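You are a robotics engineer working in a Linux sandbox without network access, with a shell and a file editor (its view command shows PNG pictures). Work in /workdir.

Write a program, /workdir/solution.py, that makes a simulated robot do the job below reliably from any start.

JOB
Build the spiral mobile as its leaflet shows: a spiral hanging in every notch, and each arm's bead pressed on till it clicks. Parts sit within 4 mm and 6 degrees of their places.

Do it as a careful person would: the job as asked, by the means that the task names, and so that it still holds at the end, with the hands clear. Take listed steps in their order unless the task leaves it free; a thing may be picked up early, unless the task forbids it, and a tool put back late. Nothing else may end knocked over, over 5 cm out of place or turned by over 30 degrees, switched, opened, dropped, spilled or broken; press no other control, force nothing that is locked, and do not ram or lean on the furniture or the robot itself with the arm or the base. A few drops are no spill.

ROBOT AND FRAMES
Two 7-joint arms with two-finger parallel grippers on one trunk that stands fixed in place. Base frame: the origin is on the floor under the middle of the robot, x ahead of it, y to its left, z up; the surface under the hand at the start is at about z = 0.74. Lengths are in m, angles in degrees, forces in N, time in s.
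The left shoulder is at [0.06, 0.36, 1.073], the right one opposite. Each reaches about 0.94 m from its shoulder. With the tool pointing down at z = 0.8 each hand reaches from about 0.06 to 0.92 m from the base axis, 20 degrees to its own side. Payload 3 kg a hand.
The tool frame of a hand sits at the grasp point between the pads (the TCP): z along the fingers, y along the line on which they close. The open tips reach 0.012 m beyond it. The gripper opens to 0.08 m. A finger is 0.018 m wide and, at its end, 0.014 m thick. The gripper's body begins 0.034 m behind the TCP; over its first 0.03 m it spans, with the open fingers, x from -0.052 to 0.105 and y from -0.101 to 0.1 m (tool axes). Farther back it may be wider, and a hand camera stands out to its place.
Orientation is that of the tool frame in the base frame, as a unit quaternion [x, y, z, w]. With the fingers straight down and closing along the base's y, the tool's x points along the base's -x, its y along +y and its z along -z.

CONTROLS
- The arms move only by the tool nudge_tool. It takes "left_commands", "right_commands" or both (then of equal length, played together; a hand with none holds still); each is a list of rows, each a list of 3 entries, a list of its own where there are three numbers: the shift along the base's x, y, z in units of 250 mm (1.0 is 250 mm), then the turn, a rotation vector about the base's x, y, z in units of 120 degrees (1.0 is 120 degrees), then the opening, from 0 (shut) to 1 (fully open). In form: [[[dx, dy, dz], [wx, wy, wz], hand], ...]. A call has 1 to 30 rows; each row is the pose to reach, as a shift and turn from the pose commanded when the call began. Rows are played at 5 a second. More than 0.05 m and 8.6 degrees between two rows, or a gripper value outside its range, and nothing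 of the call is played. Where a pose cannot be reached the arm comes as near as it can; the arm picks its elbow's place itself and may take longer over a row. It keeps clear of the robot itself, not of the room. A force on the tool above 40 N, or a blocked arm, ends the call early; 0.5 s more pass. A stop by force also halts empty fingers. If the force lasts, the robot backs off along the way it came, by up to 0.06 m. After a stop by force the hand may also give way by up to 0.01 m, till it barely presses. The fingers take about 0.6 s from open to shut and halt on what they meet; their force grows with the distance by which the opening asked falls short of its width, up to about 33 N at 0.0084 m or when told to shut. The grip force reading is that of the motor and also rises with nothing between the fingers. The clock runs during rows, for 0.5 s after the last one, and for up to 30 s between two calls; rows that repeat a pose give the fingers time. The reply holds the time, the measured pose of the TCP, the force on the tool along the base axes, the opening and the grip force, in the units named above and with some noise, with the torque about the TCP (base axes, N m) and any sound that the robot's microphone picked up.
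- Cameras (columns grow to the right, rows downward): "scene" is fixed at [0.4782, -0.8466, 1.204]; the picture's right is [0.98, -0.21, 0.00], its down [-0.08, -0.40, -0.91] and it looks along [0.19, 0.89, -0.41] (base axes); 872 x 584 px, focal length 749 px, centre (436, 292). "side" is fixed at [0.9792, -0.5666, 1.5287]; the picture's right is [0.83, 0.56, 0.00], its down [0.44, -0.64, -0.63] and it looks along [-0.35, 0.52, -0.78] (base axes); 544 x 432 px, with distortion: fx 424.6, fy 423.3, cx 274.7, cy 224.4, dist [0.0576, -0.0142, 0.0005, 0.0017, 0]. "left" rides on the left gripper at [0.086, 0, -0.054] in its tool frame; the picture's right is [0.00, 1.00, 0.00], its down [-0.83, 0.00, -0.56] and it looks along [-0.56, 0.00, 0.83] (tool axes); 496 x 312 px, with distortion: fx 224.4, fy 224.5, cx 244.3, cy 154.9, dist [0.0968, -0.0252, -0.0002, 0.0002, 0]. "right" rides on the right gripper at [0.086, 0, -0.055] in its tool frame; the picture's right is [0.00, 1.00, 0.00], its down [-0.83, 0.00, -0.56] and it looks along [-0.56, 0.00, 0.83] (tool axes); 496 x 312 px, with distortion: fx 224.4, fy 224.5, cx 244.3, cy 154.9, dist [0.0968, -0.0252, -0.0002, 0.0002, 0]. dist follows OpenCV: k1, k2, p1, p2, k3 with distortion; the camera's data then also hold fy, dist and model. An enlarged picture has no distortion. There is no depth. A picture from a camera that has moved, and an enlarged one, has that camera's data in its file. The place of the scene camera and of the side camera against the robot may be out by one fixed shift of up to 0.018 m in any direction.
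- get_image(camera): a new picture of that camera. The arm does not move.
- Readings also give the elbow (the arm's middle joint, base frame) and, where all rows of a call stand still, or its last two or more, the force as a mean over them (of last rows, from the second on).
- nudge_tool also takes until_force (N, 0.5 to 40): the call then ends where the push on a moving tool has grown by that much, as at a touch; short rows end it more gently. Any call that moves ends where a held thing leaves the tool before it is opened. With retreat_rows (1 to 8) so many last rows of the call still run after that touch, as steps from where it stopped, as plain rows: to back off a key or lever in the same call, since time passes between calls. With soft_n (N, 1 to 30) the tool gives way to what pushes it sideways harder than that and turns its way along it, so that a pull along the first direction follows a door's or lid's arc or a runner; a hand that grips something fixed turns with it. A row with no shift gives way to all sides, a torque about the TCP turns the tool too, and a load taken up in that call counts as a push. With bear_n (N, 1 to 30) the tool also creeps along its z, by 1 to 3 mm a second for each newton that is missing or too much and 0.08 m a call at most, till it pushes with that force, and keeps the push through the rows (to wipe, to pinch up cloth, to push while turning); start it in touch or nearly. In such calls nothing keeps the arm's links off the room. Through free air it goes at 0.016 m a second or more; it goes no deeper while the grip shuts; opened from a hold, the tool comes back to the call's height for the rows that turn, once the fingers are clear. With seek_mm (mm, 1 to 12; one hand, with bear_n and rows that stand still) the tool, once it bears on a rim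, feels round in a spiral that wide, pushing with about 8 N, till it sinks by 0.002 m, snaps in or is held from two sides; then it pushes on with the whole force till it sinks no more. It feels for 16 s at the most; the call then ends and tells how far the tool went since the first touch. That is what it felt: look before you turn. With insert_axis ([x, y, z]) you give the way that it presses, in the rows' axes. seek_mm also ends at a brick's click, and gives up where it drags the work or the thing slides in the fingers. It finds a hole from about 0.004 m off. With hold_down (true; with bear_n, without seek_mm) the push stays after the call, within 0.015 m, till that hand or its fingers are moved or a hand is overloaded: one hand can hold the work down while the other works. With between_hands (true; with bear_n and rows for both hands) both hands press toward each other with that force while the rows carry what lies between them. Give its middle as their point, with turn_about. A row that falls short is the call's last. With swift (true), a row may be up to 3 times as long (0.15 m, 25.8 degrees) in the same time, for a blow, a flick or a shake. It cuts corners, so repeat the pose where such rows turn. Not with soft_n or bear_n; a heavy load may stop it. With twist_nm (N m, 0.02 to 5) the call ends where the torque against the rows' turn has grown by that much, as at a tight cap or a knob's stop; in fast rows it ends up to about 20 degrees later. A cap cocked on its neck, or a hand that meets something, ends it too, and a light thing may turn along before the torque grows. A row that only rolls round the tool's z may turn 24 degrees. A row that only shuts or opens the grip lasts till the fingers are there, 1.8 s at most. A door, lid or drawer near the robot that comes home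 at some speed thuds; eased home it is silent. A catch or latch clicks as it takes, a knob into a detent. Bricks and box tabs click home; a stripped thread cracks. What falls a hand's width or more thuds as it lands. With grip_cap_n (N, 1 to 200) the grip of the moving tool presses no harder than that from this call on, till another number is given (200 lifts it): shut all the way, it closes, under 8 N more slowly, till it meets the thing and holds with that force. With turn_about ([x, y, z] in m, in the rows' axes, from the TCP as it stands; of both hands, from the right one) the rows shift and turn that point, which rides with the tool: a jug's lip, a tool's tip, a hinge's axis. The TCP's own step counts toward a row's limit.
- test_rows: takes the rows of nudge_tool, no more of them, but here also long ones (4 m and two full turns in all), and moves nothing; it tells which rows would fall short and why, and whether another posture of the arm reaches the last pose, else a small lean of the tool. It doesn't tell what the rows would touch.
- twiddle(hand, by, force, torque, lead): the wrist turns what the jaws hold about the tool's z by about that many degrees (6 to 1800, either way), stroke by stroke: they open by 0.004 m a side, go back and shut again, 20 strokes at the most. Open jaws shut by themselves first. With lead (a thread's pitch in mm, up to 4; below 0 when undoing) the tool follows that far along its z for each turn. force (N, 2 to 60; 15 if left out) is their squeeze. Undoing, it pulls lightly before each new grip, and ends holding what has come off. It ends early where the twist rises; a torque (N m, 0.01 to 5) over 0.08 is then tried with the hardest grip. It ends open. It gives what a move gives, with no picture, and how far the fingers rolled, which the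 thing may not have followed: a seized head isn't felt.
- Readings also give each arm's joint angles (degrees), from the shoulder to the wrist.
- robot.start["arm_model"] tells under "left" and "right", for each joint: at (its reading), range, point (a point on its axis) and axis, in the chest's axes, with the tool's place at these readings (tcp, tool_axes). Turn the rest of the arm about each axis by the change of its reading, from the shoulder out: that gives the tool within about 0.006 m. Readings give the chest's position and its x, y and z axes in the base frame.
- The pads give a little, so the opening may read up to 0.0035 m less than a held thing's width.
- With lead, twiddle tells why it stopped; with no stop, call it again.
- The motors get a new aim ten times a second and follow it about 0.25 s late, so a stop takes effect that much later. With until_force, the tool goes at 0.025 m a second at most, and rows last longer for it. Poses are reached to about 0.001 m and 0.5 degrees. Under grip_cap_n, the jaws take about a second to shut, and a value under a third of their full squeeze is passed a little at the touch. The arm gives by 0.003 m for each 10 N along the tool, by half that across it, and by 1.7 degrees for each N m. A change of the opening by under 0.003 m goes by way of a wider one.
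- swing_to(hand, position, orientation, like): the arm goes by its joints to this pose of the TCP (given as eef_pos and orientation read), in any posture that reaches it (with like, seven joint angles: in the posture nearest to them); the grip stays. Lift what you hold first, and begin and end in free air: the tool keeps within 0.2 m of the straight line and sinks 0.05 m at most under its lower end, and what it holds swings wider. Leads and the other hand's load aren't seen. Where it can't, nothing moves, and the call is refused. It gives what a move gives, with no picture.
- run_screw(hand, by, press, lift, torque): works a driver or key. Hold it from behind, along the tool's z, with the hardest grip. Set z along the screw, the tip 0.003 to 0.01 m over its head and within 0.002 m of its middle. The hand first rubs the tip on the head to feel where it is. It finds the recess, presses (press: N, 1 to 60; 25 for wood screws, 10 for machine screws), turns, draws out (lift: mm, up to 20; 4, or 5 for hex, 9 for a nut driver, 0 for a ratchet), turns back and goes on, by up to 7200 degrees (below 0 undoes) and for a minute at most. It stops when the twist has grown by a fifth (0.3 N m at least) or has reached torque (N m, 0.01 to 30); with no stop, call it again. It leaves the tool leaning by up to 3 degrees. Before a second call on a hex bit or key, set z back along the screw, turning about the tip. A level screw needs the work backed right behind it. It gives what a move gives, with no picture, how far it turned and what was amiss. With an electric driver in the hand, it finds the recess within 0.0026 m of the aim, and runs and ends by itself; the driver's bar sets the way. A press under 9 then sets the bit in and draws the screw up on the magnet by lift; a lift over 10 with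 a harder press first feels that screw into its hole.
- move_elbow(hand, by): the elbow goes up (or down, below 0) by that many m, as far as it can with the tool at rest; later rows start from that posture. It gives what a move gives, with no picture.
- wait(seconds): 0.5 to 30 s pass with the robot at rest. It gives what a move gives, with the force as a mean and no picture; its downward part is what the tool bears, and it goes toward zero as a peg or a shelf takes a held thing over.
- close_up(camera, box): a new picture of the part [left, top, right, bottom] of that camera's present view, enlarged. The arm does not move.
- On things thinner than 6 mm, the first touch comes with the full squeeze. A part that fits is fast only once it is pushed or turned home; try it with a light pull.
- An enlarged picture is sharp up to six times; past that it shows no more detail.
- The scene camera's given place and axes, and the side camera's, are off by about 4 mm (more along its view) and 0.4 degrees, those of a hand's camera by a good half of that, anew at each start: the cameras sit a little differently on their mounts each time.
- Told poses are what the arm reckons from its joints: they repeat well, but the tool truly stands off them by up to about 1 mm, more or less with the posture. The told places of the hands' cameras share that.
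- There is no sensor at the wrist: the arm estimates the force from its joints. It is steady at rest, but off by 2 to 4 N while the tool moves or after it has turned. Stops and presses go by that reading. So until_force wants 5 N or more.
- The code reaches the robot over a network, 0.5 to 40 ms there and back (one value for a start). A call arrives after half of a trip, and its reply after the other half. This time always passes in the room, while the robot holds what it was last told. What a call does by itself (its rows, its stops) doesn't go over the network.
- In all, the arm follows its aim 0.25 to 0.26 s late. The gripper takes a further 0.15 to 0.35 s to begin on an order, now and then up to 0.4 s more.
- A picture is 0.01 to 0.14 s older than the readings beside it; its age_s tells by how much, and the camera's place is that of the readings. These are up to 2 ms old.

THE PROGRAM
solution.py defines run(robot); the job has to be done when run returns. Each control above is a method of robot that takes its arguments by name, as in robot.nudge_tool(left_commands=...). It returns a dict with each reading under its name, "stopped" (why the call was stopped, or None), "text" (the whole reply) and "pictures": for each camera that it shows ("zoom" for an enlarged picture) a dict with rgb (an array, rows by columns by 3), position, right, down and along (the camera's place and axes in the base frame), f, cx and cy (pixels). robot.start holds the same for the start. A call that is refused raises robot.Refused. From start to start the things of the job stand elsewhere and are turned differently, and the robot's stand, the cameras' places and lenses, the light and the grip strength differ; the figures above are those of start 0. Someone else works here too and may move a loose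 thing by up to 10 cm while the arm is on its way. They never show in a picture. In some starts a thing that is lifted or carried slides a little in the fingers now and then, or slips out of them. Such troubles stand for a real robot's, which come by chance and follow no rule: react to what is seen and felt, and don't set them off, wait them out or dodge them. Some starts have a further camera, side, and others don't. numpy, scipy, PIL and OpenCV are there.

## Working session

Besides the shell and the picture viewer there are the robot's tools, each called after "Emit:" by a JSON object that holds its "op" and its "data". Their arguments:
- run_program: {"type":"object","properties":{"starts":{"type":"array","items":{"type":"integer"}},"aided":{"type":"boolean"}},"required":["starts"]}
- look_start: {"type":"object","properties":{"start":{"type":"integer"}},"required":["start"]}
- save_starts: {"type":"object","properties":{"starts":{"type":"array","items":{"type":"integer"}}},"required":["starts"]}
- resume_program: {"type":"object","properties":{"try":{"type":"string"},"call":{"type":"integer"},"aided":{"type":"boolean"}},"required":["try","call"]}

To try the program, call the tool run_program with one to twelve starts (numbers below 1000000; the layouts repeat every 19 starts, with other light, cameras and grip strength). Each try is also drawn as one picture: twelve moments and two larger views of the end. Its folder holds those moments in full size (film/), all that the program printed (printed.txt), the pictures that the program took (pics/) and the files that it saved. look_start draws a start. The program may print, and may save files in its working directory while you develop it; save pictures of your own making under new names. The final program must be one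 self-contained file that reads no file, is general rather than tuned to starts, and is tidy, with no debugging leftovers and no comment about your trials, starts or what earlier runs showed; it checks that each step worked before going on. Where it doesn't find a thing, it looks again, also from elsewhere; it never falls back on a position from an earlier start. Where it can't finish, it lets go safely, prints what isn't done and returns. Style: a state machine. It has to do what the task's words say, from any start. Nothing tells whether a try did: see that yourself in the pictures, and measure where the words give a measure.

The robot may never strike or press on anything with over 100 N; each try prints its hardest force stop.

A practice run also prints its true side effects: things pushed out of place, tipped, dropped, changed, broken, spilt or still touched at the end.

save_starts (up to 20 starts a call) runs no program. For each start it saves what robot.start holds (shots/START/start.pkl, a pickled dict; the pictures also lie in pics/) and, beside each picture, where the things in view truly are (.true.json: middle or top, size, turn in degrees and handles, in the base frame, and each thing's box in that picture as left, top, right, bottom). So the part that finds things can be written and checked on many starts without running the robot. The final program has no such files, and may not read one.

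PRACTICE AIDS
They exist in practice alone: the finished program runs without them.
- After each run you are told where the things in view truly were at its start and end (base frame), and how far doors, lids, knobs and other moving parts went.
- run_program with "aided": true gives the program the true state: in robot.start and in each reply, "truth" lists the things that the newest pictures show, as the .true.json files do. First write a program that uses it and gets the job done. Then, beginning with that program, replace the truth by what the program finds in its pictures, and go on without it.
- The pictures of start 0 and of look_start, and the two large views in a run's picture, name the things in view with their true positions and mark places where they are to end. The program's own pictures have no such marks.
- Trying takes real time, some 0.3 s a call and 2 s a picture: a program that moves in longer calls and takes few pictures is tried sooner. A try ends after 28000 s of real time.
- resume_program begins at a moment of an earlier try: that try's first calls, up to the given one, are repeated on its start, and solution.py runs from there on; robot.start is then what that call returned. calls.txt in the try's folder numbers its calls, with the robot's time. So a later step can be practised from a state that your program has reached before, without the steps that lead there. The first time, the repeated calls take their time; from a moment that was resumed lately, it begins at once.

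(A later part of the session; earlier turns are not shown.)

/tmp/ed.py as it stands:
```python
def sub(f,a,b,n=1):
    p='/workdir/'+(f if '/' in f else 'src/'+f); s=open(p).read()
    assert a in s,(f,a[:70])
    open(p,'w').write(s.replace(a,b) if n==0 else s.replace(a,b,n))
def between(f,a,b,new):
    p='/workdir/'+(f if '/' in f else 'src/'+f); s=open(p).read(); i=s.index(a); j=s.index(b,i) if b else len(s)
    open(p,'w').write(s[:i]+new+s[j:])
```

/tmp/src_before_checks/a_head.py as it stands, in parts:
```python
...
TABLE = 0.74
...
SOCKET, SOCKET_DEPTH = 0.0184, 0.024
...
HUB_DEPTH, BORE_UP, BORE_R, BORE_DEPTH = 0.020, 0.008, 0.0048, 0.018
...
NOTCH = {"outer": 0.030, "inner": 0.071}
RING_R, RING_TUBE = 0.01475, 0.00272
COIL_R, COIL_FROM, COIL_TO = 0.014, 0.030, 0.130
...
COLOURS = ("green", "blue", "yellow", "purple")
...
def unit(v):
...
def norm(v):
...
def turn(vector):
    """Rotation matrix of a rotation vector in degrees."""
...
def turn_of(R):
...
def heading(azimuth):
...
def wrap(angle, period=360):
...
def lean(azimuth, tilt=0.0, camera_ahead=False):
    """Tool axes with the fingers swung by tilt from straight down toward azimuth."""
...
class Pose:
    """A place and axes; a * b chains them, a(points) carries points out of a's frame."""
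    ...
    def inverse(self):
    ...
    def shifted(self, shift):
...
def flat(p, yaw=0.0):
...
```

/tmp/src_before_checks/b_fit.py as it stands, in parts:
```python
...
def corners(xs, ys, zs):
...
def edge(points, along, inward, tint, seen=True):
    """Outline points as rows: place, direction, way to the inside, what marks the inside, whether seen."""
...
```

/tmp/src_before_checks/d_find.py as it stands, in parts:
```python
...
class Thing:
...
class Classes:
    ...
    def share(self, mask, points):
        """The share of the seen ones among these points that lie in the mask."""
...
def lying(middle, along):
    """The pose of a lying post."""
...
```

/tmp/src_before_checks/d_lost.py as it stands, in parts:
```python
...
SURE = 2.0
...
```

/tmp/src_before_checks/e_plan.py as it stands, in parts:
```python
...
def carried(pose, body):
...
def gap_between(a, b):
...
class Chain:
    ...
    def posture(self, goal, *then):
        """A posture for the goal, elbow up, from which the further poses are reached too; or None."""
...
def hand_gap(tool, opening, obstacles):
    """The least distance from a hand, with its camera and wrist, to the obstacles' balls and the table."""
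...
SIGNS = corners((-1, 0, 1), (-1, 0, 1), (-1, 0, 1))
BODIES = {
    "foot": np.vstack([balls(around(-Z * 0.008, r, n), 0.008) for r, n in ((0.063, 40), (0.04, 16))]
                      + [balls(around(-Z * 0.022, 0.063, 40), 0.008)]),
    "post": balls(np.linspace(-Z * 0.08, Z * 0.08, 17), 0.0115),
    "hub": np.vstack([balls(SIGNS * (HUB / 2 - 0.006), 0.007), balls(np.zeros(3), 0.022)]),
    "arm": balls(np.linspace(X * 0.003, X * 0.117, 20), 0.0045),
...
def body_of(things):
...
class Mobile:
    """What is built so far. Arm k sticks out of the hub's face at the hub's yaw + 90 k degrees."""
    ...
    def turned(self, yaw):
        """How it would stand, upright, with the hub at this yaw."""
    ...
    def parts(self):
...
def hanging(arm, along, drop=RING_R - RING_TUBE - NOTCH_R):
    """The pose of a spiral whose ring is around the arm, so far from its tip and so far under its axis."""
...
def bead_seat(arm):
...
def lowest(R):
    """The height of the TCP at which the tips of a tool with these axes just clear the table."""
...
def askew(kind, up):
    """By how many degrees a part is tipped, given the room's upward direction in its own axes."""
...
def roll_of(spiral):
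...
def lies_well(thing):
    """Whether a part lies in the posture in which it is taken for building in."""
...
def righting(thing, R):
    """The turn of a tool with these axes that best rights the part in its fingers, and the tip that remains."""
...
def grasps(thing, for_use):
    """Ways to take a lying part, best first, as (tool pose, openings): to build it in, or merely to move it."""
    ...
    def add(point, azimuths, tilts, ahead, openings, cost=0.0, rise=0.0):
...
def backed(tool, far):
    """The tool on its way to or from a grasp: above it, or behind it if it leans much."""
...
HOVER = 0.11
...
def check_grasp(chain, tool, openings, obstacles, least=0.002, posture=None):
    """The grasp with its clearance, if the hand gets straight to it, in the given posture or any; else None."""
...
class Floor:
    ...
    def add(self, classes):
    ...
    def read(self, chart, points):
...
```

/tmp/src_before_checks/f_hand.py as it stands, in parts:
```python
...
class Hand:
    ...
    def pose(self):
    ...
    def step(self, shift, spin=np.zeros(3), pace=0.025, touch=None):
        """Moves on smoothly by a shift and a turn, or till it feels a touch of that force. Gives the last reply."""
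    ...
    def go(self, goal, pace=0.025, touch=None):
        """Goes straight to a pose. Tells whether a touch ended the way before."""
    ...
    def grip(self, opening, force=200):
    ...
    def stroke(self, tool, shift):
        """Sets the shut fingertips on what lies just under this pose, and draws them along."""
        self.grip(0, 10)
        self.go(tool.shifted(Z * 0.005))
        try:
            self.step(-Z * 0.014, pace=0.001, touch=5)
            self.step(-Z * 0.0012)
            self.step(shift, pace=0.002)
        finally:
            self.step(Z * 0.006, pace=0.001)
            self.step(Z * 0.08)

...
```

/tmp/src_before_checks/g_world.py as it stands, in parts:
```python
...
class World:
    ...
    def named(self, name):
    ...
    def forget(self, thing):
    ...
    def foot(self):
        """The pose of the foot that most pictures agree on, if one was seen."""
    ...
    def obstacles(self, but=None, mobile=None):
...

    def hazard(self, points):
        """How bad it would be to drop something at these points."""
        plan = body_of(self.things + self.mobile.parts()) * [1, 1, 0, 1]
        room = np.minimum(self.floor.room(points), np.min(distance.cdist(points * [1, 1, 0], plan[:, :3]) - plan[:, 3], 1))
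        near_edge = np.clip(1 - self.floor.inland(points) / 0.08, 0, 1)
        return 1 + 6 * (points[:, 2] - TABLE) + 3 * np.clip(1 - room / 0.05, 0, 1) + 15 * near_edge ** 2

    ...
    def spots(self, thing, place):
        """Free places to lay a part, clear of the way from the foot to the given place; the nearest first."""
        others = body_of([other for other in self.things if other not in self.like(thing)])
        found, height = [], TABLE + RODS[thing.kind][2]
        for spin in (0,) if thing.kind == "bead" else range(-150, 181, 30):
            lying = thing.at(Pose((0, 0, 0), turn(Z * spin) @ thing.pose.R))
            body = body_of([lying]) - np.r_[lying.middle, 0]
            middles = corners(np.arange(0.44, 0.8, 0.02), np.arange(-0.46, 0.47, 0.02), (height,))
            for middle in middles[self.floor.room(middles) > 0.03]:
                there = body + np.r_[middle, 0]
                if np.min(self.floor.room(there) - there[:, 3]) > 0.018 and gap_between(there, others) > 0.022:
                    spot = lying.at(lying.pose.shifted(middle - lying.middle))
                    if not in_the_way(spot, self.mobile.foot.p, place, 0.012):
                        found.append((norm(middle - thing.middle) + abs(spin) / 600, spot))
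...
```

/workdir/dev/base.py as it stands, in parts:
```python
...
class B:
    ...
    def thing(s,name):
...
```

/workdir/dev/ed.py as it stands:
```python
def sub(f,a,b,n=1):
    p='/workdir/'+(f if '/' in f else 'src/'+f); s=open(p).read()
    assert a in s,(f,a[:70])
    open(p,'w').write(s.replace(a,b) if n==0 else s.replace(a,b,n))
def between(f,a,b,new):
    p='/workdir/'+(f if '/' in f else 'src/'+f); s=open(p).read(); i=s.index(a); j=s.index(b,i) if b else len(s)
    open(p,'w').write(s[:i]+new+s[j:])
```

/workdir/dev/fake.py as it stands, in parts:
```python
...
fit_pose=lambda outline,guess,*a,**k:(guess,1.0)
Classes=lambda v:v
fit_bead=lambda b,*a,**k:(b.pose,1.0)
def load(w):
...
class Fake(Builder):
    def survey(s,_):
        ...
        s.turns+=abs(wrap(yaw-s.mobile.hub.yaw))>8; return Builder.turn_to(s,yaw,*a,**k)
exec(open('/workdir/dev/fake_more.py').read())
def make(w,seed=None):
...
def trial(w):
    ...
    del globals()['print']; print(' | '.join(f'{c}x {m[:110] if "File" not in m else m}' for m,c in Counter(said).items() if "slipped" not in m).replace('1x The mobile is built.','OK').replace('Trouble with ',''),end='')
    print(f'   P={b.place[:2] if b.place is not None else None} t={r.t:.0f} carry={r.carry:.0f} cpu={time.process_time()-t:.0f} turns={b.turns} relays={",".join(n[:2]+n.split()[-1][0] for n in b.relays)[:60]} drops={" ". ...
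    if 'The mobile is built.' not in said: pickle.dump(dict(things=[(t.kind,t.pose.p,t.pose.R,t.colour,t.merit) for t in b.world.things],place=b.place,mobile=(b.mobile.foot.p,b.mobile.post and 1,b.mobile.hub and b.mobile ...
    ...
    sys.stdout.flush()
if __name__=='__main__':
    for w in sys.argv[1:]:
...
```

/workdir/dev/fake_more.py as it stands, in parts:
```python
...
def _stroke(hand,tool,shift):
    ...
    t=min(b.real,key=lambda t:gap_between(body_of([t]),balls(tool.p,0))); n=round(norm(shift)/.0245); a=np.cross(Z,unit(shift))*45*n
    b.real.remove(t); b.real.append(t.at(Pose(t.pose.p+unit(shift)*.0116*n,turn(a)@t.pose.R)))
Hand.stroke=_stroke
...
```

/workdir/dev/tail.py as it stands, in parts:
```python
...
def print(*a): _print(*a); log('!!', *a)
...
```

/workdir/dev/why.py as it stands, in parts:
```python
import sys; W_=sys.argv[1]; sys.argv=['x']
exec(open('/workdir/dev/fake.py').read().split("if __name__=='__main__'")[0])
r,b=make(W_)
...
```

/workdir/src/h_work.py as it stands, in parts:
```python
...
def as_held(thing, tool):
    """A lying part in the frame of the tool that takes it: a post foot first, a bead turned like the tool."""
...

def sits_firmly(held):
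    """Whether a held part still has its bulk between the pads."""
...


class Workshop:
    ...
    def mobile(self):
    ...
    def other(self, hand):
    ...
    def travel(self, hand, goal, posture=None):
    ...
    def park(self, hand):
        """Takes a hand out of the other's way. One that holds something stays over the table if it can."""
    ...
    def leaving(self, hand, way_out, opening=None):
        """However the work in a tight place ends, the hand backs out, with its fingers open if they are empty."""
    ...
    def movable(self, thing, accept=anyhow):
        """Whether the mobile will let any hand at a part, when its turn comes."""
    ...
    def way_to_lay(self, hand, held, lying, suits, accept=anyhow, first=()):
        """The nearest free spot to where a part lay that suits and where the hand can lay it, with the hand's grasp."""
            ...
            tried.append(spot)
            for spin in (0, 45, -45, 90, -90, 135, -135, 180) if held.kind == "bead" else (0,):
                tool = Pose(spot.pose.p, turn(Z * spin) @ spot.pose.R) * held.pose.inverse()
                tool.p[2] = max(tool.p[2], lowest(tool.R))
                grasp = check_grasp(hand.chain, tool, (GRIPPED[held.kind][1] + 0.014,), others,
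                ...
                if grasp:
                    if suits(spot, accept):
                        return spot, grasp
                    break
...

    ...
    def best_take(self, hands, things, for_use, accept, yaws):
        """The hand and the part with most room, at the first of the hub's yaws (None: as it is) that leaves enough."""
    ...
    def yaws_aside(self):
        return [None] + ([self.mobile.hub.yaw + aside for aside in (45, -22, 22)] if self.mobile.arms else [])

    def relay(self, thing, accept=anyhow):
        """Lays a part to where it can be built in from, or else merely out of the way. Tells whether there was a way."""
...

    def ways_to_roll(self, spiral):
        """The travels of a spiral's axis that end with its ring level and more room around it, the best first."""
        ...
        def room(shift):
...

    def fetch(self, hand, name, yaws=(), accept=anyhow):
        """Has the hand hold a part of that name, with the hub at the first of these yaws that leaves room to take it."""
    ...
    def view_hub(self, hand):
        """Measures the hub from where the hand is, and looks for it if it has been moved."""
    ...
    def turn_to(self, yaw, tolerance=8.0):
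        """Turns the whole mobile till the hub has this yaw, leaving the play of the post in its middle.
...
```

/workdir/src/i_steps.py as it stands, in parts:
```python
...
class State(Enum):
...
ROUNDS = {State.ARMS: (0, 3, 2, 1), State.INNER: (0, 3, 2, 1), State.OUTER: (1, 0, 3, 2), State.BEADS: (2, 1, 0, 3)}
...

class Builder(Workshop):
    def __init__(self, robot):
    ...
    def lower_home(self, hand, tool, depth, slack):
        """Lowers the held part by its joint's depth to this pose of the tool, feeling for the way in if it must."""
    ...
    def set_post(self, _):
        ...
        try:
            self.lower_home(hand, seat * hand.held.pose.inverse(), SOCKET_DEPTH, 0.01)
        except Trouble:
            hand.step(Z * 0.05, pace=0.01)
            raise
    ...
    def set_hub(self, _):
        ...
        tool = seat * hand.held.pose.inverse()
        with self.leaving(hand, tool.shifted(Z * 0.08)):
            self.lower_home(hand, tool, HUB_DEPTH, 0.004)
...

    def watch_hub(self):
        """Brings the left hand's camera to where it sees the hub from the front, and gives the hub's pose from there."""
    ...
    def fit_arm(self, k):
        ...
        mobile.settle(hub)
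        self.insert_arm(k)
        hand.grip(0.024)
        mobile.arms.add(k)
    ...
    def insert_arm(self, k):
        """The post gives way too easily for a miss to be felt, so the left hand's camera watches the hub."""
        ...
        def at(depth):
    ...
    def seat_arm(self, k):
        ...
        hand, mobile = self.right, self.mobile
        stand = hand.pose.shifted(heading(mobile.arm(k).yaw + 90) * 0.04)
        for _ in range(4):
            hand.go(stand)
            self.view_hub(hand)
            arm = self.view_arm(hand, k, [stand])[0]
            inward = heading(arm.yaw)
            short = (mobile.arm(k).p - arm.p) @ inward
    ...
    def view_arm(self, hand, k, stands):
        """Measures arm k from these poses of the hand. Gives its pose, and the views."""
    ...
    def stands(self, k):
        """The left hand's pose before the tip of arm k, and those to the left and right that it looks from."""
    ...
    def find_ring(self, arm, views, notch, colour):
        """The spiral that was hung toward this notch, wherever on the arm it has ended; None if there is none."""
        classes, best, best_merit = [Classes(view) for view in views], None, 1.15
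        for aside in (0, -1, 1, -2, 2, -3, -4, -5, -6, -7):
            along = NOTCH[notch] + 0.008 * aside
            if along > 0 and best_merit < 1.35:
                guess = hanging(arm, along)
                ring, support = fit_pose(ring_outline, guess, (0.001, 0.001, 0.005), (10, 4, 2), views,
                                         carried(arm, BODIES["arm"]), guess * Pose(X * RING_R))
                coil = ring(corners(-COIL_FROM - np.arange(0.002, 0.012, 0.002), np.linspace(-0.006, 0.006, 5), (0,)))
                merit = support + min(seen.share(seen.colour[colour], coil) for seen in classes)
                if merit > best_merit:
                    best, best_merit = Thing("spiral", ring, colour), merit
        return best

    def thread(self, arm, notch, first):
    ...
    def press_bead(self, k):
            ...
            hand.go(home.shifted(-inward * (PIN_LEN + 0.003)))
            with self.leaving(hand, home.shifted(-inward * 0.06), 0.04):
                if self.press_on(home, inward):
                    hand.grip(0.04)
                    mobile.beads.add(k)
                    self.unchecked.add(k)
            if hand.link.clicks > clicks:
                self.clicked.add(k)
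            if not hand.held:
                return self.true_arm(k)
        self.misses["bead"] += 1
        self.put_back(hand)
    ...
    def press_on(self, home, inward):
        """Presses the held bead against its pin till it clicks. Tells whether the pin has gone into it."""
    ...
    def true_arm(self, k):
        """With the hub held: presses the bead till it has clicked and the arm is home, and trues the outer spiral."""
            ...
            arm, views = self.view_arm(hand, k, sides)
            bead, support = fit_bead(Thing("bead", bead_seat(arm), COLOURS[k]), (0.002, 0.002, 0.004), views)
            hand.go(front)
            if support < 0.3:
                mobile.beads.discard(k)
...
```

```bash
cd /workdir && python3 - <<'E'
exec(open('dev/ed.py').read())
between('i_steps.py','        classes, best, best_merit = [Classes(view)','        return best\n','''        classes, best, best_merit = [Classes(view) for view in views], None, 1.15
        for aside in (0, -1, 1, -2, 2, -3, -4, -5, -6, -7):
            along = NOTCH[notch] + 0.008 * aside
            if along > 0 and best_merit < 1.35:
                guess = hanging(arm, along)
                ring, support = fit_pose(ring_outline, guess, (0.001, 0.001, 0.005), (10, 4, 2), views,
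                                         carried(arm, BODIES["arm"]), guess * Pose(X * RING_R))
                coil = ring(corners(-COIL_FROM - np.arange(0.002, 0.012, 0.002), np.linspace(-0.006, 0.006, 5), (0,)))
                merit = support + coloured(classes, colour, coil) - 0.2 * (aside != 0)
                if merit > best_merit:
                    best, best_merit = Thing("spiral", ring, colour), merit
''')
sub('i_steps.py','''class Builder(Workshop):''','''def coloured(classes, colour, points):
    """The share of these points that has the colour, in the view that shows least of it."""
    return min(seen.share(seen.colour[colour], points) for seen in classes)


class Builder(Workshop):''')
sub('i_steps.py','''            bead, support = fit_bead(Thing("bead", bead_seat(arm), COLOURS[k]), (0.002, 0.002, 0.004), views)
            hand.go(front)
            if support < 0.3:''','''            bead = fit_bead(Thing("bead", bead_seat(arm), COLOURS[k]), (0.001, 0.001, 0.004), views)[0]
            hand.go(front)
            if coloured(map(Classes, views), COLOURS[k], bead(SIGNS * 0.004)) < 0.5:''')
sub('i_steps.py','''            with self.leaving(hand, home.shifted(-inward * 0.06), 0.04):
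                if self.press_on(home, inward):
                    hand.grip(0.04)
                    mobile.beads.add(k)
                    self.unchecked.add(k)
            if hand.link.clicks > clicks:
                self.clicked.add(k)
            if not hand.held:
                return self.true_arm(k)
''','''            with suppress(Slip), self.leaving(hand, home.shifted(-inward * 0.06), 0.04):
                if self.press_on(home, inward):
                    hand.grip(0.04)
            if not hand.held:
                mobile.beads.add(k)
                self.unchecked.add(k)
                if hand.link.clicks > clicks:
                    self.clicked.add(k)
                return self.true_arm(k)
''')
sub('i_steps.py','''        try:
            self.lower_home(hand, seat * hand.held.pose.inverse(), SOCKET_DEPTH, 0.01)
        except Trouble:''','''        try:
            with suppress(Slip):
                self.lower_home(hand, seat * hand.held.pose.inverse(), SOCKET_DEPTH, 0.01)
        except Trouble:''')
between('i_steps.py','        with self.leaving(hand, tool.shifted(Z * 0.08)):','    def watch_hub(self):','''        with suppress(Slip), self.leaving(hand, tool.shifted(Z * 0.08)):
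            self.lower_home(hand, tool, HUB_DEPTH, 0.004)
            hand.grip(0.072)
        mobile.hub = flat(seat.p, wrap(seat.yaw + 90, 90) - 90 - 90 * ROUNDS[State.ARMS][0])
        try:
            self.view_hub(hand)
        except Trouble:
            mobile.hub = None
            raise

''')
sub('i_steps.py','''        self.insert_arm(k)
        hand.grip(0.024)''','''        with suppress(Slip):
            self.insert_arm(k)
        hand.grip(0.024)''')
sub('i_steps.py','''        stand = hand.pose.shifted(heading(mobile.arm(k).yaw + 90) * 0.04)
        for _ in range(4):
            hand.go(stand)
            self.view_hub(hand)
            arm = self.view_arm(hand, k, [stand])[0]
''','''        stands = [hand.pose.shifted(heading(mobile.arm(k).yaw + 90) * aside) for aside in (0.04, -0.04)]
        for _ in range(5):
            stand = stands[0]
            hand.go(stand)
            self.view_hub(hand)
            try:
                arm = self.view_arm(hand, k, [stand])[0]
            except Trouble:
                stands.pop(0)
                if stands:
                    continue
                mobile.arms.remove(k)
                raise
''')
E
grep -h "fit .* view_arm<seat" runs/027*/log.txt runs/031*/log.txt | sed 's/.*sup=\([0-9.]*\).* d=\(.*\) r=\(\[[^]]*\]\).*/\1/' | sort -n | tr '\n' ' '; ps aux | grep fake.py | head -5 | cut -c1-150; cat /tmp/fk_{9,10,11,12,13,14,15,16,17,18}:1.txt 2>/dev/null| cut -c1-420
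```

```text
0.88 0.88 0.93 0.94 0.94 0.94 0.94 0.95 0.95 0.95 0.96 0.96 0.96 0.96 0.97 0.97 0.97 0.97 0.97 0.97 0.97 0.97 0.98 0.98 0.98 0.98 0.98 0.99 0.99 0.99 0.99 0.99 0.99 1.00 agent     8174  0.0  0.0   3660  2368 ?        S    13:45   0:00 xargs -P2 -I{} sh -c timeout ${T:-120} python3 dev/fake.py {} > /tmp/fk_{}.txt 2>&1 |
agent     8387  0.0  0.1   5260  4248 ?        S    13:50   0:00 sh -c timeout ${T:-120} python3 dev/fake.py 16:1 > /tmp/fk_16:1.txt 2>&1 || echo " TI
agent     8388  0.0  0.0   7696  3152 ?        S    13:50   0:00 timeout 300 python3 dev/fake.py 16:1
agent     8390  0.0  0.1   5260  4188 ?        S    13:50   0:00 sh -c timeout ${T:-120} python3 dev/fake.py 17:1 > /tmp/fk_17:1.txt 2>&1 || echo " TI
== 9:1 OK   P=[ 0.65 -0.07] t=1787 carry=627 cpu=103 turns=15 relays=blb,pub,ara,ara,ara,bls,bls,pus,grb,grb,grb drops=ara@[ 0.62 -0.3 ]a0 ara@[ 0.65 -0.18]a0 ara@[ 0.65 -0.17]a0 ors@[ 0.5 -0.1]a0 bls@[ 0.42 -0.09]a0 bls@[0.43 0.18]a0 pus@[ 0.46 -0.03]a0 pus@[0.44 0.03]a0 grb@[ 0.49 -0.41]a0 grb@[ 0.48 -0.39]a0
== 10:1 OK   P=[ 0.73 -0.06] t=1511 carry=503 cpu=106 turns=14 relays=yeb,pub,pub,grb,grb drops=pub@[ 0.68 -0.07]a0 pop@[ 0.81 -0.16]a0 ara@[ 0.72 -0.3 ]a0 ara@[ 0.77 -0.19]a0 ors@[0.84 0.34]a0 ors@[0.77 0.17]a0 grb@[ 0.67 -0.26]a0 grb@[ 0.54 -0.21]a0 pub@[0.57 0.25]a0
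== 11:1 9x the hub on the post: the hub can't be got at. | 1x Not done: the hub on the post; the arms in the hub; the inner spirals; the outer spirals; the beads; standing    P=[ 0.67 -0.01] t=208 carry=44 cpu=37 turns=0 relays=grb,yeb,yeb,huh,huh,huh,huh,huh,huh,huh,huh,huh drops=grb@[0.52 0.08]a0 yeb@[ 0.61 -0.04]a134 huh@[0.77 0.03]a180
== 12:1 9x the arms in the hub: the arm can't be got at. | 1x Not done: the arms in the hub; the inner spirals; the outer spirals; the beads; standing the mobile upright.   P=[0.7 0. ] t=349 carry=122 cpu=16 turns=4 relays=ara,ara,ara,ara,ara,ara,ara,ara,ara drops=ara@[ 0.72 -0.1 ]a0 ara@[ 0.73 -0.1 ]a0 ara@[ 0.68 -0.19]a0
== 13:1 1x 2552, in hang
    self.true_up(k, notch)
    ~~~~~~~~~~~~^^^^^^^^^^
  File "/tmp/all_src.py", line 2529, in true_up
    spiral, measured = self.find_ring(arm, views, notch, colour), None
                       ~~~~~~~~~~~~~~^^^^^^^^^^^^^^^^^^^^^^^^^^^
  File "/tmp/all_src.py", line 2501, in find_ring
    merit = support + min(seen.share(seen.colour[colour], coil) for seen in classes)
                      ~~~^^^^^^^^^^^^^^^^^^^^^^^^^^^^^^^^^^^^^^^^^^^^^^^^^^^^^^^^^^^
  File "/tmp/all_src.py", line 2501, in <genexpr>
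    merit = support + min(seen.share(seen.colour[colour], coil) for seen in classes)
                          ^^^^^^^^^^
AttributeError: 'Dummy' object has no attribute 'share'
   P=[0.7 0. ] t=459 carry=162 cpu=19 turns=4 relays=blb,grb,pub,pub,pub drops=pub@[ 0.61 -0.07]a0 pub@[ 0.63 -0.05]a0 ara@[ 0.76 -0.18]a0
== 14:1 1x 2552, in hang
    self.true_up(k, notch)
    ~~~~~~~~~~~~^^^^^^^^^^
  File "/tmp/all_src.py", line 2529, in true_up
    spiral, measured = self.find_ring(arm, views, notch, colour), None
                       ~~~~~~~~~~~~~~^^^^^^^^^^^^^^^^^^^^^^^^^^^
  File "/tmp/all_src.py", line 2501, in find_ring
    merit = support + min(seen.share(seen.colour[colour], coil) for seen in classes)
                      ~~~^^^^^^^^^^^^^^^^^^^^^^^^^^^^^^^^^^^^^^^^^^^^^^^^^^^^^^^^^^^
  File "/tmp/all_src.py", line 2501, in <genexpr>
    merit = support + min(seen.share(seen.colour[colour], coil) for seen in classes)
                          ^^^^^^^^^^
AttributeError: 'Dummy' object has no attribute 'share'
   P=[0.62 0.02] t=348 carry=176 cpu=20 turns=3 relays=blb drops=
== 15:1 1x 2552, in hang
    self.true_up(k, notch)
    ~~~~~~~~~~~~^^^^^^^^^^
  File "/tmp/all_src.py", line 2529, in true_up
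    spiral, measured = self.find_ring(arm, views, notch, colour), None
                       ~~~~~~~~~~~~~~^^^^^^^^^^^^^^^^^^^^^^^^^^^
  File "/tmp/all_src.py", line 2501, in find_ring
    merit = support + min(seen.share(seen.colour[colour], coil) for seen in classes)
                      ~~~^^^^^^^^^^^^^^^^^^^^^^^^^^^^^^^^^^^^^^^^^^^^^^^^^^^^^^^^^^^
  File "/tmp/all_src.py", line 2501, in <genexpr>
    merit = support + min(seen.share(seen.colour[colour], coil) for seen in classes)
                          ^^^^^^^^^^
AttributeError: 'Dummy' object has no attribute 'share'
   P=[0.67 0.03] t=329 carry=157 cpu=7 turns=3 relays=grb drops=
```

```bash
cd /workdir && pkill xargs; pkill -f fake.py
sed -i 's/^Classes=lambda v:v/Classes=lambda v:v; coloured=lambda *a:1.0/' dev/fake.py
cat > dev/stuck.py <<'E'
# stuck.py W:seed name : why a part can't be got at in the fake's end state
import sys; args=sys.argv[1:]; sys.argv=sys.argv[:1]
exec(open('/workdir/dev/fake.py').read().replace("if __name__=='__main__':","if 0:"))
def restore(w):
    r,b=make(w); d=pickle.load(open(f'/tmp/end_{w.split(":")[0]}.pkl','rb')); b.survey(None)
    b.world.things=[Thing(k,Pose(p,R),c,m) for k,p,R,c,m in d['things']]; b.real=list(b.world.things); b.place=d['place']
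    p,post,yaw,arms,sp,be=d['mobile']; m=Mobile(flat(p))
    if post: m=m.turned(yaw or 0); m.hub=m.hub if yaw is not None else None
    m.arms,m.spirals,m.beads=arms,sp,be; b.world.mobile=m; return r,b
if __name__=='__main__':
  for w,name in zip(args[::2],args[1::2]):
    r,b=restore(w); m=b.mobile
    for t in b.world.named(name):
        if t.merit<SURE and len(b.world.named(name))>1: continue
        print(w,name,'rel',(t.middle-m.foot.p).round(3),'yaw',round(t.pose.yaw),'askew',round(askew(t.kind,t.pose.R[2])),'foot',m.foot.p.round(2),'arms',m.arms,'gap foot',round(gap_between(body_of([t]),body_of(m.parts()[:1])),3),'near',[(o.name,round(g,3)) for o in b.world.things+[b.world.leaflet] if o is not t and (g:=gap_between(body_of([t]),body_of([o])))<.03])
        for h in b.hands:
            way=b.best_take([h],[t],False,anyhow,b.yaws_aside())
            print('  ',h.name,way and (way[2],round(way[3].gap,4),way[3].tool.R[:,2].round(2)),end=' ')
            if way:
                held=as_held(t,way[3].tool)
                print('lay',[bool(b.way_to_lay(h,held,t.at(way[3].tool*held.pose),s)) for s in (b.usable,b.movable)],'spots',len(b.world.spots(t,b.site)),end='')
            else:
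                O=b.world.obstacles(t); print('best hand gaps',sorted([round(max(hand_gap(tool,o,O) for o in os_),4) for tool,os_ in grasps(t,False)])[::-1][:5],end='')
            print()
E
ls /tmp/end_*; python3 dev/stuck.py 6:1 hub 11:1 hub 8:1 arm 12:1 arm
```

```text
/tmp/end_11:1.pkl
/tmp/end_12:1.pkl
/tmp/end_13:1.pkl
/tmp/end_14:1.pkl
/tmp/end_15:1.pkl
/tmp/end_16:1.pkl
/tmp/end_17:1.pkl
/tmp/end_6:1.pkl
/tmp/end_8:1.pklTraceback (most recent call last):
  File "/workdir/dev/stuck.py", line 12, in <module>
    r,b=restore(w); m=b.mobile
        ~~~~~~~^^^
  File "/workdir/dev/stuck.py", line 5, in restore
    r,b=make(w); d=pickle.load(open(f'/tmp/end_{w.split(":")[0]}.pkl','rb')); b.survey(None)
                               ~~~~^^^^^^^^^^^^^^^^^^^^^^^^^^^^^^^^^^^^^^^^
FileNotFoundError: [Errno 2] No such file or directory: '/tmp/end_6.pkl'
```

```bash
cd /workdir && sed -i 's/end_{w.split(":")\[0\]}.pkl/end_{w}.pkl/' dev/stuck.py && python3 dev/stuck.py 6:1 hub 11:1 hub 8:1 arm 12:1 arm
```

```text
6:1 hub rel [ 0.115 -0.014 -0.008] yaw 101 askew 90 foot [0.64 0.07 0.77] arms set() gap foot 0.013 near []
   left None best hand gaps [np.float64(-0.0041), np.float64(-0.0056), np.float64(-0.0067), np.float64(-0.0067), np.float64(-0.007)]
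   right None best hand gaps [np.float64(-0.0041), np.float64(-0.0056), np.float64(-0.0067), np.float64(-0.0067), np.float64(-0.007)]
11:1 hub rel [ 0.099  0.042 -0.008] yaw 92 askew 180 foot [ 0.67 -0.01  0.77] arms set() gap foot 0.002 near [('leaflet', 0.01)]
   left (None, 0.0026, array([ 0.26,  0.01, -0.97])) lay [False, False] spots 560
   right None best hand gaps [np.float64(0.0111), np.float64(0.0107), 0.0026, np.float64(-0.0009), np.float64(-0.0091)]
8:1 arm rel [ 0.012 -0.094 -0.026] yaw 165 askew 0 foot [0.65 0.04 0.77] arms {0, 2, 3} gap foot 0.013 near []
   left None best hand gaps [np.float64(0.0224), np.float64(0.0224), np.float64(0.0209), np.float64(0.006), np.float64(0.006)]
   right None best hand gaps [np.float64(0.0224), np.float64(0.0224), np.float64(0.0209), np.float64(0.006), np.float64(0.006)]
12:1 arm rel [ 0.031 -0.104 -0.026] yaw 178 askew 0 foot [ 0.7  -0.    0.77] arms {0, 2, 3} gap foot 0.028 near []
   left None best hand gaps [np.float64(0.0231), np.float64(0.0231), np.float64(0.0208), np.float64(0.0161), np.float64(0.0161)]
   right None best hand gaps [np.float64(0.0231), np.float64(0.0231), np.float64(0.0208), np.float64(0.0161), np.float64(0.0161)]
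```

```bash
cd /workdir && python3 - <<'E'
exec(open('dev/ed.py').read())
between('h_work.py','    def ways_to_roll(self, spiral):','    def fetch(self','''    def stroke(self, thing, points, shift, azimuths, follows):
        """Sets shut fingertips on one of these points of a part and draws them along; the part follows by that share.

        Tells whether a hand could.
        """
        hands = sorted((hand for hand in self.hands if not hand.held), key=lambda hand: norm(thing.middle - hand.chain.shoulder))
        for yaw in self.yaws_aside():
            obstacles = self.world.obstacles(thing, None if yaw is None else self.mobile.turned(yaw))
            for hand, tilt, point, azimuth, ahead in product(hands, (0, 20), points, azimuths, (True, False)):
                R = lean(azimuth, tilt, ahead)
                tool = Pose(point + Z * (lowest(R) - TABLE), R)
                start = check_grasp(hand.chain, tool, (0,), obstacles, 0.004)
                if start and all(check_grasp(hand.chain, tool.shifted(shift * share), (0,), obstacles, 0.004, start.posture)
                                 for share in (1, 0.5)):
                    if yaw is not None:
                        self.turn_to(yaw)
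                    self.park(self.other(hand))
                    self.travel(hand, backed(tool, HOVER), start.posture)
                    self.world.forget(thing)
                    self.world.last_seen[thing.name] = thing.middle + shift * follows
                    hand.stroke(tool, shift)
                    return True
        return False

    def roll(self, thing):
        """Rolls a spiral toward where its ring lies level and it has more room. Tells whether there was a way."""
        if thing.kind != "spiral" or not on_table(thing):
            return False
        angles = [angle for angle in np.array([-180, 0, 180]) - roll_of(thing) if 12 < abs(angle) < 195]
        shifts = [heading(thing.pose.yaw - 90) * np.radians(angle) * COIL_R for angle in angles]
        for shift in sorted(shifts, key=lambda shift: norm(shift) / 10 - min(self.world.room(thing, shift), 0.02)):
            if self.world.can_slide(thing, shift):
                shift = unit(shift) * (min(norm(shift), 0.022) + 0.002)
                points = thing.pose(np.outer((0.08, 0.06, 0.105), -X)) + Z * COIL_R - shift / 2
                if self.stroke(thing, points, 2 * shift, thing.pose.yaw + np.array([0, 180]), 0.5):
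                    return True
        return False

    def drag(self, thing):
        """Draws a part over the table, a round one lengthwise, to where it has more room. Tells whether there was a way."""
        if thing.kind == "bead" or not on_table(thing):
            return False
        body, axis = body_of([thing]), thing.pose.R[:, 2 if thing.kind == "post" else 0]
        ways = [axis, -axis] if thing.kind in ("arm", "spiral") else [heading(azimuth) for azimuth in range(0, 360, 30)]
        middle = np.r_[thing.pose(-X * 0.08)[:2] if thing.kind == "spiral" else thing.middle[:2], np.max(body[:, 2] + body[:, 3])]

        def ease(shift):
            from_post = norm((middle + shift - self.mobile.foot.p)[:2])
            return min(self.world.room(thing, shift), 0.05) + min(from_post, 0.2) - norm(shift) / 10

        shifts = [unit(way * [1, 1, 0]) * far for way in ways for far in (0.04, 0.07, 0.1)]
        shifts = [shift for shift in shifts if ease(shift) > ease(0 * shift) + 0.008 and self.world.can_slide(thing, shift)]
        for shift in sorted(shifts, key=ease, reverse=True)[:6]:
            points = middle + np.outer((0,) if thing.kind == "hub" else (0.03, 0, -0.03), axis * [1, 1, 0] * np.sign(axis @ shift))
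            if self.stroke(thing, points, shift, range(0, 360, 30), 1.0):
                return True
        return False

    def free(self, thing, accept):
        """Makes a part easier to take: rolls it, lays or drags it elsewhere, or takes away what lies against it."""
        body = body_of([thing])
        neighbours = [other for other in self.world.things if other is not thing and gap_between(body_of([other]), body) < 0.02]
        return (not lies_well(thing) and self.roll(thing) or self.relay(thing, accept) or self.drag(thing) or self.roll(thing)
                or any(self.relay(other) for other in neighbours))

''')
sub('h_work.py','''def sits_firmly(held):''','''def on_table(thing):
    body = body_of([thing])
    return np.min(body[:, 2] - body[:, 3]) < TABLE + 0.004 and (thing.kind == "hub" or thing.middle[2] < TABLE + 0.02)


def sits_firmly(held):''')
sub('g_world.py','''    def hazard(self, points):''','''    def room(self, thing, shift):
        """The distance from a lying part, if shifted so, to all other things and the table's edge."""
        there = body_of([thing]) + np.r_[shift, 0]
        return min(gap_between(there, self.obstacles(thing)), np.min(self.floor.room(there) - there[:, 3]) + 0.006)

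    def can_slide(self, thing, shift):
        least = min(self.room(thing, 0 * shift) - 0.001, 0.004)
        return all(self.room(thing, shift * share) > least for share in np.linspace(0.15, 1, 6))

    def hazard(self, points):''')
sub('h_work.py','''        return [None] + ([self.mobile.hub.yaw + aside for aside in (45, -22, 22)] if self.mobile.arms else [])''',
'''        asides = () if not self.mobile.arms else (45, -22, 22) if len(self.mobile.arms) == 4 else (45, -45, 90, -90, 180)
        return [None] + [self.mobile.hub.yaw + aside for aside in asides]''')
sub('f_hand.py','''            self.step(shift, pace=0.002)
        finally:''','''            self.step(shift, pace=0.003)
        finally:''')
sub('dev/fake_more.py','''    b.real.remove(t); b.real.append(t.at(Pose(''','''    b.relays.append('STROKE')
    if t.kind!='spiral' or abs(unit(shift)@t.pose.R[:,0])>.7: b.real.remove(t); b.real.append(t.at(t.pose.shifted(shift))); return
    b.real.remove(t); b.real.append(t.at(Pose(''')
sub('dev/fake.py','''join(n[:2]+n.split()[-1][0] for n in b.relays)[:60]''','''join(n[:2]+n.split()[-1][0] for n in b.relays)[:90]''')
E
T=280 C=420 dev/fk.sh 6:1 8:1 11:1 12:1
```

```text
== 6:1 1x the beads: the left hand finds no clear way. | OK   P=[0.64 0.07] t=1709 carry=665 cpu=87 turns=15 relays=grb,huh,STS,huh,STS,huh,STS,huh,huh,STS,pub drops=grb@[0.7  0.23]a0 huh@[0.76 0.06]a90 huh@[ 0.77 -0.21]a0 bls@[0.47 0.37]a0 bls@[0.46 0.31]a0 yes@[0.76 0.32]a0 grb@[0.75 0.23]a0 pub@[0.51 0.42]a106
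   ! palm-arm 1 take<relay<free<<genexpr>
   ! palm-arm 1 grip<take<relay<free
== 8:1 OK   P=[0.65 0.04] t=1569 carry=666 cpu=148 turns=13 relays=yeb,ors,grb,blb,pub,STS,yes,yes,pub drops=ara@[ 0.66 -0.05]a0 pus@[0.56 0.3 ]a0 yes@[ 0.81 -0.16]a0 pub@[0.49 0.26]a103
== 11:1 9x the hub on the post: the hub can't be got at. | 1x Not done: the hub on the post; the arms in the hub; the inner spirals; the outer spirals; the beads; standing    P=[ 0.67 -0.01] t=249 carry=44 cpu=29 turns=0 relays=grb,yeb,yeb,huh,STS,huh,huh,huh,huh,huh,huh,huh,huh,huh drops=grb@[0.52 0.08]a0 yeb@[ 0.61 -0.04]a134 huh@[0.77 0.03]a180
== 12:1 9x the arms in the hub: the arm can't be got at. | 1x Not done: the arms in the hub; the inner spirals; the outer spirals; the beads; standing the mobile upright.   P=[0.7 0. ] t=417 carry=122 cpu=39 turns=5 relays=ara,STS,ara,STS,ara,ara,ara,ara,ara,ara,ara,ara,ara drops=ara@[ 0.72 -0.1 ]a0 ara@[ 0.73 -0.1 ]a0 ara@[ 0.68 -0.19]a0
```

```bash
cd /workdir; python3 dev/stuck.py 11:1 hub 12:1 arm; cat > /tmp/t.py <<'E'
import sys; sys.argv=sys.argv[:1]; __name__='x'
exec(open('/workdir/dev/stuck.py').read())
r,b=restore('11:1'); t=b.world.named('hub')[0]
for h in b.hands:
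    way=b.best_take([h],[t],False,anyhow,b.yaws_aside())
    if not way: continue
    held=as_held(t,way[3].tool); lying=t.at(way[3].tool*held.pose)
    rr,left=righting(lying,lying.pose.R@held.pose.R.T); print(h.name,left,turn_of(rr))
    l2=lying.at(Pose(lying.pose.p,rr@lying.pose.R)); S=b.world.spots(l2,b.site); print(len(S))
    for spot in S[:200:40]:
        tool=spot.pose*held.pose.inverse(); tool.p[2]=max(tool.p[2],lowest(tool.R)); O=b.world.obstacles(lying)
        print(tool.p,tool.R[:,2],hand_gap(tool,.074,O),hand_gap(tool,.074,O[:0]),h.chain.posture(tool) is not None, b.movable(spot))
E
python3 /tmp/t.py
```

```text
11:1 hub rel [ 0.099  0.142 -0.008] yaw 92 askew 180 foot [ 0.67 -0.01  0.77] arms set() gap foot 0.064 near [('leaflet', 0.003)]
   left (None, np.float64(0.0236), array([ 0.37,  0.01, -0.93])) lay [False, False] spots 560
   right None best hand gaps [np.float64(0.0241), np.float64(0.024), np.float64(0.0236), np.float64(0.0236), np.float64(0.0139)]
12:1 arm rel [ 0.171 -0.109 -0.026] yaw 178 askew 0 foot [ 0.7  -0.    0.77] arms {0, 2, 3} gap foot 0.081 near []
   left None best hand gaps [np.float64(0.0267), np.float64(0.026), np.float64(0.0234), np.float64(0.0234), np.float64(0.0225)]
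   right None best hand gaps [np.float64(0.0267), np.float64(0.026), np.float64(0.0234), np.float64(0.0234), np.float64(0.0225)]
left 104.0 [-2.9872 75.9413  0.    ]
620
[ 0.5487 -0.0597  0.7642] [-0.8084 -0.0318 -0.5878] -0.018872874303634494 0.017742082000657966 False True
[ 0.5277 -0.1041  0.7642] [-0.716   0.3767 -0.5878] -0.0023468826192933057 0.017742082000657966 False True
[ 0.5487 -0.2197  0.7642] [-0.8084 -0.0318 -0.5878] -0.0045 0.017742082000657966 False True
[ 0.4874 -0.1353  0.7642] [-0.6842 -0.4317 -0.5878] -0.05128760952284812 0.017742082000657966 True True
[ 0.5041 -0.1123  0.7642] [-0.3767 -0.716  -0.5878] 0.011767518288213345 0.017742082000657966 True True
```

```bash
cd /workdir && python3 - <<'E'
exec(open('dev/ed.py').read())
sub('h_work.py','''            for spin in (0, 45, -45, 90, -90, 135, -135, 180) if held.kind == "bead" else (0,):
                tool = Pose(spot.pose.p, turn(Z * spin) @ spot.pose.R) * held.pose.inverse()
''','''            for spin in (0, 45, -45, 90, -90, 135, -135, 180) if held.kind in ("bead", "hub") else (0,):
                spun = spot.at(Pose(spot.pose.p, turn(Z * spin) @ spot.pose.R))
                tool = spun.pose * held.pose.inverse()
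''')
sub('h_work.py','''                    if suits(spot, accept):
                        return spot, grasp''','''                    if suits(spun, accept):
                        return spun, grasp''')
sub('g_world.py','''for spin in (0,) if thing.kind == "bead" else range(-150, 181, 30):''','''for spin in {"bead": (0,), "hub": (0, 30, -30)}.get(thing.kind, range(-150, 181, 30)):''')
sub('h_work.py','''            from_post = norm((middle + shift - self.mobile.foot.p)[:2])
            return min(self.world.room(thing, shift), 0.05) + min(from_post, 0.2) - norm(shift) / 10
''','''            from_post, *reaches = distance.cdist([(middle + shift)[:2]], [self.mobile.foot.p[:2]] + [
                hand.chain.shoulder[:2] for hand in self.hands])[0]
            return min(self.world.room(thing, shift), 0.05) + min(from_post, 0.2) - norm(shift) / 10 - 2 * max(min(reaches), 0.7)
''')
E
T=280 C=460 dev/fk.sh 11:1 12:1 13:1 14:1 15:1 16:1 17:1 18:1
```

```text
== 11:1 OK   P=[ 0.67 -0.01] t=1694 carry=616 cpu=42 turns=13 relays=grb,yeb,yeb,huh,huh,STS,STS,yeb,pub drops=grb@[0.52 0.08]a0 yeb@[ 0.61 -0.04]a134 huh@[0.77 0.03]a180 ara@[ 0.66 -0.2 ]a0 ara@[ 0.62 -0.2 ]a0 ara@[ 0.63 -0.19]a0 bls@[ 0.49 -0.16]a0 pus@[0.65 0.44]a0 pub@[0.59 0.05]a0
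== 12:1 OK   P=[0.7 0. ] t=1477 carry=565 cpu=52 turns=15 relays=ara,STS,ara,STS,bls drops=ara@[ 0.72 -0.1 ]a0 ara@[ 0.73 -0.1 ]a0 ara@[ 0.68 -0.19]a0 bls@[ 0.48 -0.08]a0 bls@[0.62 0.22]a0 blb@[ 0.56 -0.06]a0
== 13:1 OK   P=[0.7 0. ] t=1681 carry=618 cpu=100 turns=13 relays=blb,grb,pub,pub,pub,ors,grs,blb,blb,blb drops=pub@[ 0.61 -0.07]a0 pub@[ 0.63 -0.05]a0 ara@[ 0.76 -0.18]a0 yeb@[0.54 0.07]a0 blb@[0.55 0.09]a0 blb@[0.57 0.11]a0 blb@[0.57 0.11]a145 blb@[0.5  0.04]a112 blb@[0.61 0.13]a0 blb@[0.52 0.12]a0
== 14:1 OK   P=[0.62 0.02] t=1257 carry=559 cpu=68 turns=14 relays=blb,STS drops=ors@[0.45 0.25]a0
== 15:1 OK   P=[0.67 0.03] t=1433 carry=601 cpu=38 turns=15 relays=grb,STS,STS,bls drops=ors@[0.44 0.03]a0 bls@[ 0.45 -0.04]a0 blb@[0.49 0.04]a0
== 16:1 OK   P=[ 0.72 -0.04] t=1671 carry=680 cpu=96 turns=15 relays=ors,grb,STS,STS,STS,STS drops=ors@[0.58 0.14]a0 huh@[ 0.64 -0.27]a0 ara@[ 0.72 -0.19]a0 ors@[ 0.52 -0.06]a0 bls@[0.64 0.19]a0 bls@[0.56 0.24]a0 bls@[0.58 0.19]a0 bls@[0.59 0.14]a0 bls@[0.57 0.17]a0 blb@[ 0.53 -0.19]a0
== 17:1 OK   P=[ 0.61 -0.06] t=1201 carry=506 cpu=104 turns=13 relays=grb drops=ara@[ 0.52 -0.15]a0 ors@[0.53 0.28]a0
== 18:1 OK   P=[0.68 0.03] t=1883 carry=681 cpu=114 turns=17 relays=yeb,blb,grb,yeb,grb,huh,ors,STS,grs,grs,STS,STS,STS,grs,STS drops=yeb@[0.65 0.11]a0 grb@[ 0.67 -0.05]a0 huh@[ 0.77 -0.4 ]a90 ara@[ 0.68 -0.15]a0 ors@[0.6  0.34]a0 ors@[0.63 0.37]a0 grs@[0.63 0.14]a0 grs@[0.57 0.1 ]a0 grs@[0.51 0.29]a0 grs@[0.6  0.35]a0 yes@[ 0.46 -0.03]a0
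```

```bash
cd /workdir && tail -3 runs/032_start22/solution.py | cut -c1-700; grep -h "^DROP\|EXAM" runs/032_start29/log.txt | cut -c1-170 | head -40; python3 - <<'E'
import pickle
for s in (22,29): print(s,pickle.load(open(f'/workdir/shots/{s}/start.pkl','rb'))['left_eef_pos'])
E
```

```text
                if i + 1 == len(PLAN) or PLAN[i + 1][0] != name: b.put_back(hand)
        except Trouble as e: log('DROP trouble', i, name, e)
PLAN=[('green spiral',0.02,(35,0,0)),('green bead',0.0,(0,50,0)),('green bead',0.1,(0,0,0)),('arm',0.0,(0,0,20)),('orange spiral',0.1,(-30,0,0))]
DROP 0 green spiral 0.02 [0.8125 0.2486 0.8225]
   EXAM 2 green spiral views=3: [0.816 0.262 0.753] yaw=9 askew=0 roll=-45 err=[ 0  1 -1] tilt=90
   EXAM 3 green spiral views=3: [0.817 0.261 0.753] yaw=9 askew=0 roll=-45 err=[ 0  1 -1] tilt=90
   EXAM 4 green spiral views=3: [0.817 0.259 0.754] yaw=10 askew=0 roll=-45 err=[0 1 0] tilt=90
   EXAM 5 green spiral views=3: [0.819 0.246 0.755] yaw=10 askew=1 roll=-0 err=[0 0 1] tilt=90
DROP result 0 green spiral attempts 3 time 123
DROP held [45.3  0.4  1. ] [180.   1.   2.]
   EXAM 8 green spiral views=3: [0.62  0.06  0.754] yaw=-19 askew=1 roll=-1 err=[0 1 0] tilt=90
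DROP 1 green bead 0.0 [ 0.6251 -0.1809  0.7993]
   EXAM 11 green bead views=3: [ 0.601 -0.202  0.75 ] yaw=12 askew=150 err=[-1  0  1] tilt=143
   EXAM 13 green bead views=3: [ 0.604 -0.206  0.75 ] yaw=180 askew=125 err=[2 1 1] tilt=118
DROP result 1 green bead attempts None time 92
DROP skip green bead
DROP 3 arm 0.0 [ 0.8084 -0.252   0.8091]
   EXAM 15 arm views=3: [ 0.824 -0.259  0.764] yaw=-25 askew=1 err=[0 1 1] tilt=91 | [ 0.791 -0.32   0.76 ] yaw=-15 askew=0 err=[0 0 0] tilt=90 | [ 0.801 -0.285  0.76 ] y
DROP result 3 arm attempts 0 time 34
DROP held [ 49.9  -0.  -10.4] [  -0. -166.   -0.]
   EXAM 18 arm views=3: [ 0.676 -0.244  0.744] yaw=-55 askew=0 err=[1 0 0] tilt=90
DROP 4 orange spiral 0.1 [0.799  0.1865 0.9022]
   EXAM 20 orange spiral views=3: [0.799 0.174 0.757] yaw=-10 askew=4 roll=44 err=[0 0 3] tilt=90
   EXAM 21 orange spiral views=3: [0.798 0.174 0.754] yaw=-9 askew=0 roll=45 err=[-1  0  0] tilt=90
   EXAM 22 orange spiral views=3: [0.8   0.186 0.754] yaw=-9 askew=1 roll=0 err=[ 0 -1  0] tilt=90
DROP result 4 orange spiral attempts 2 time 94
DROP held [45.2  0.7 -0.1] [179.   1.   1.]
22 [0.4661, 0.2504, 1.045]
29 [0.5594, 0.2089, 1.0693]
```

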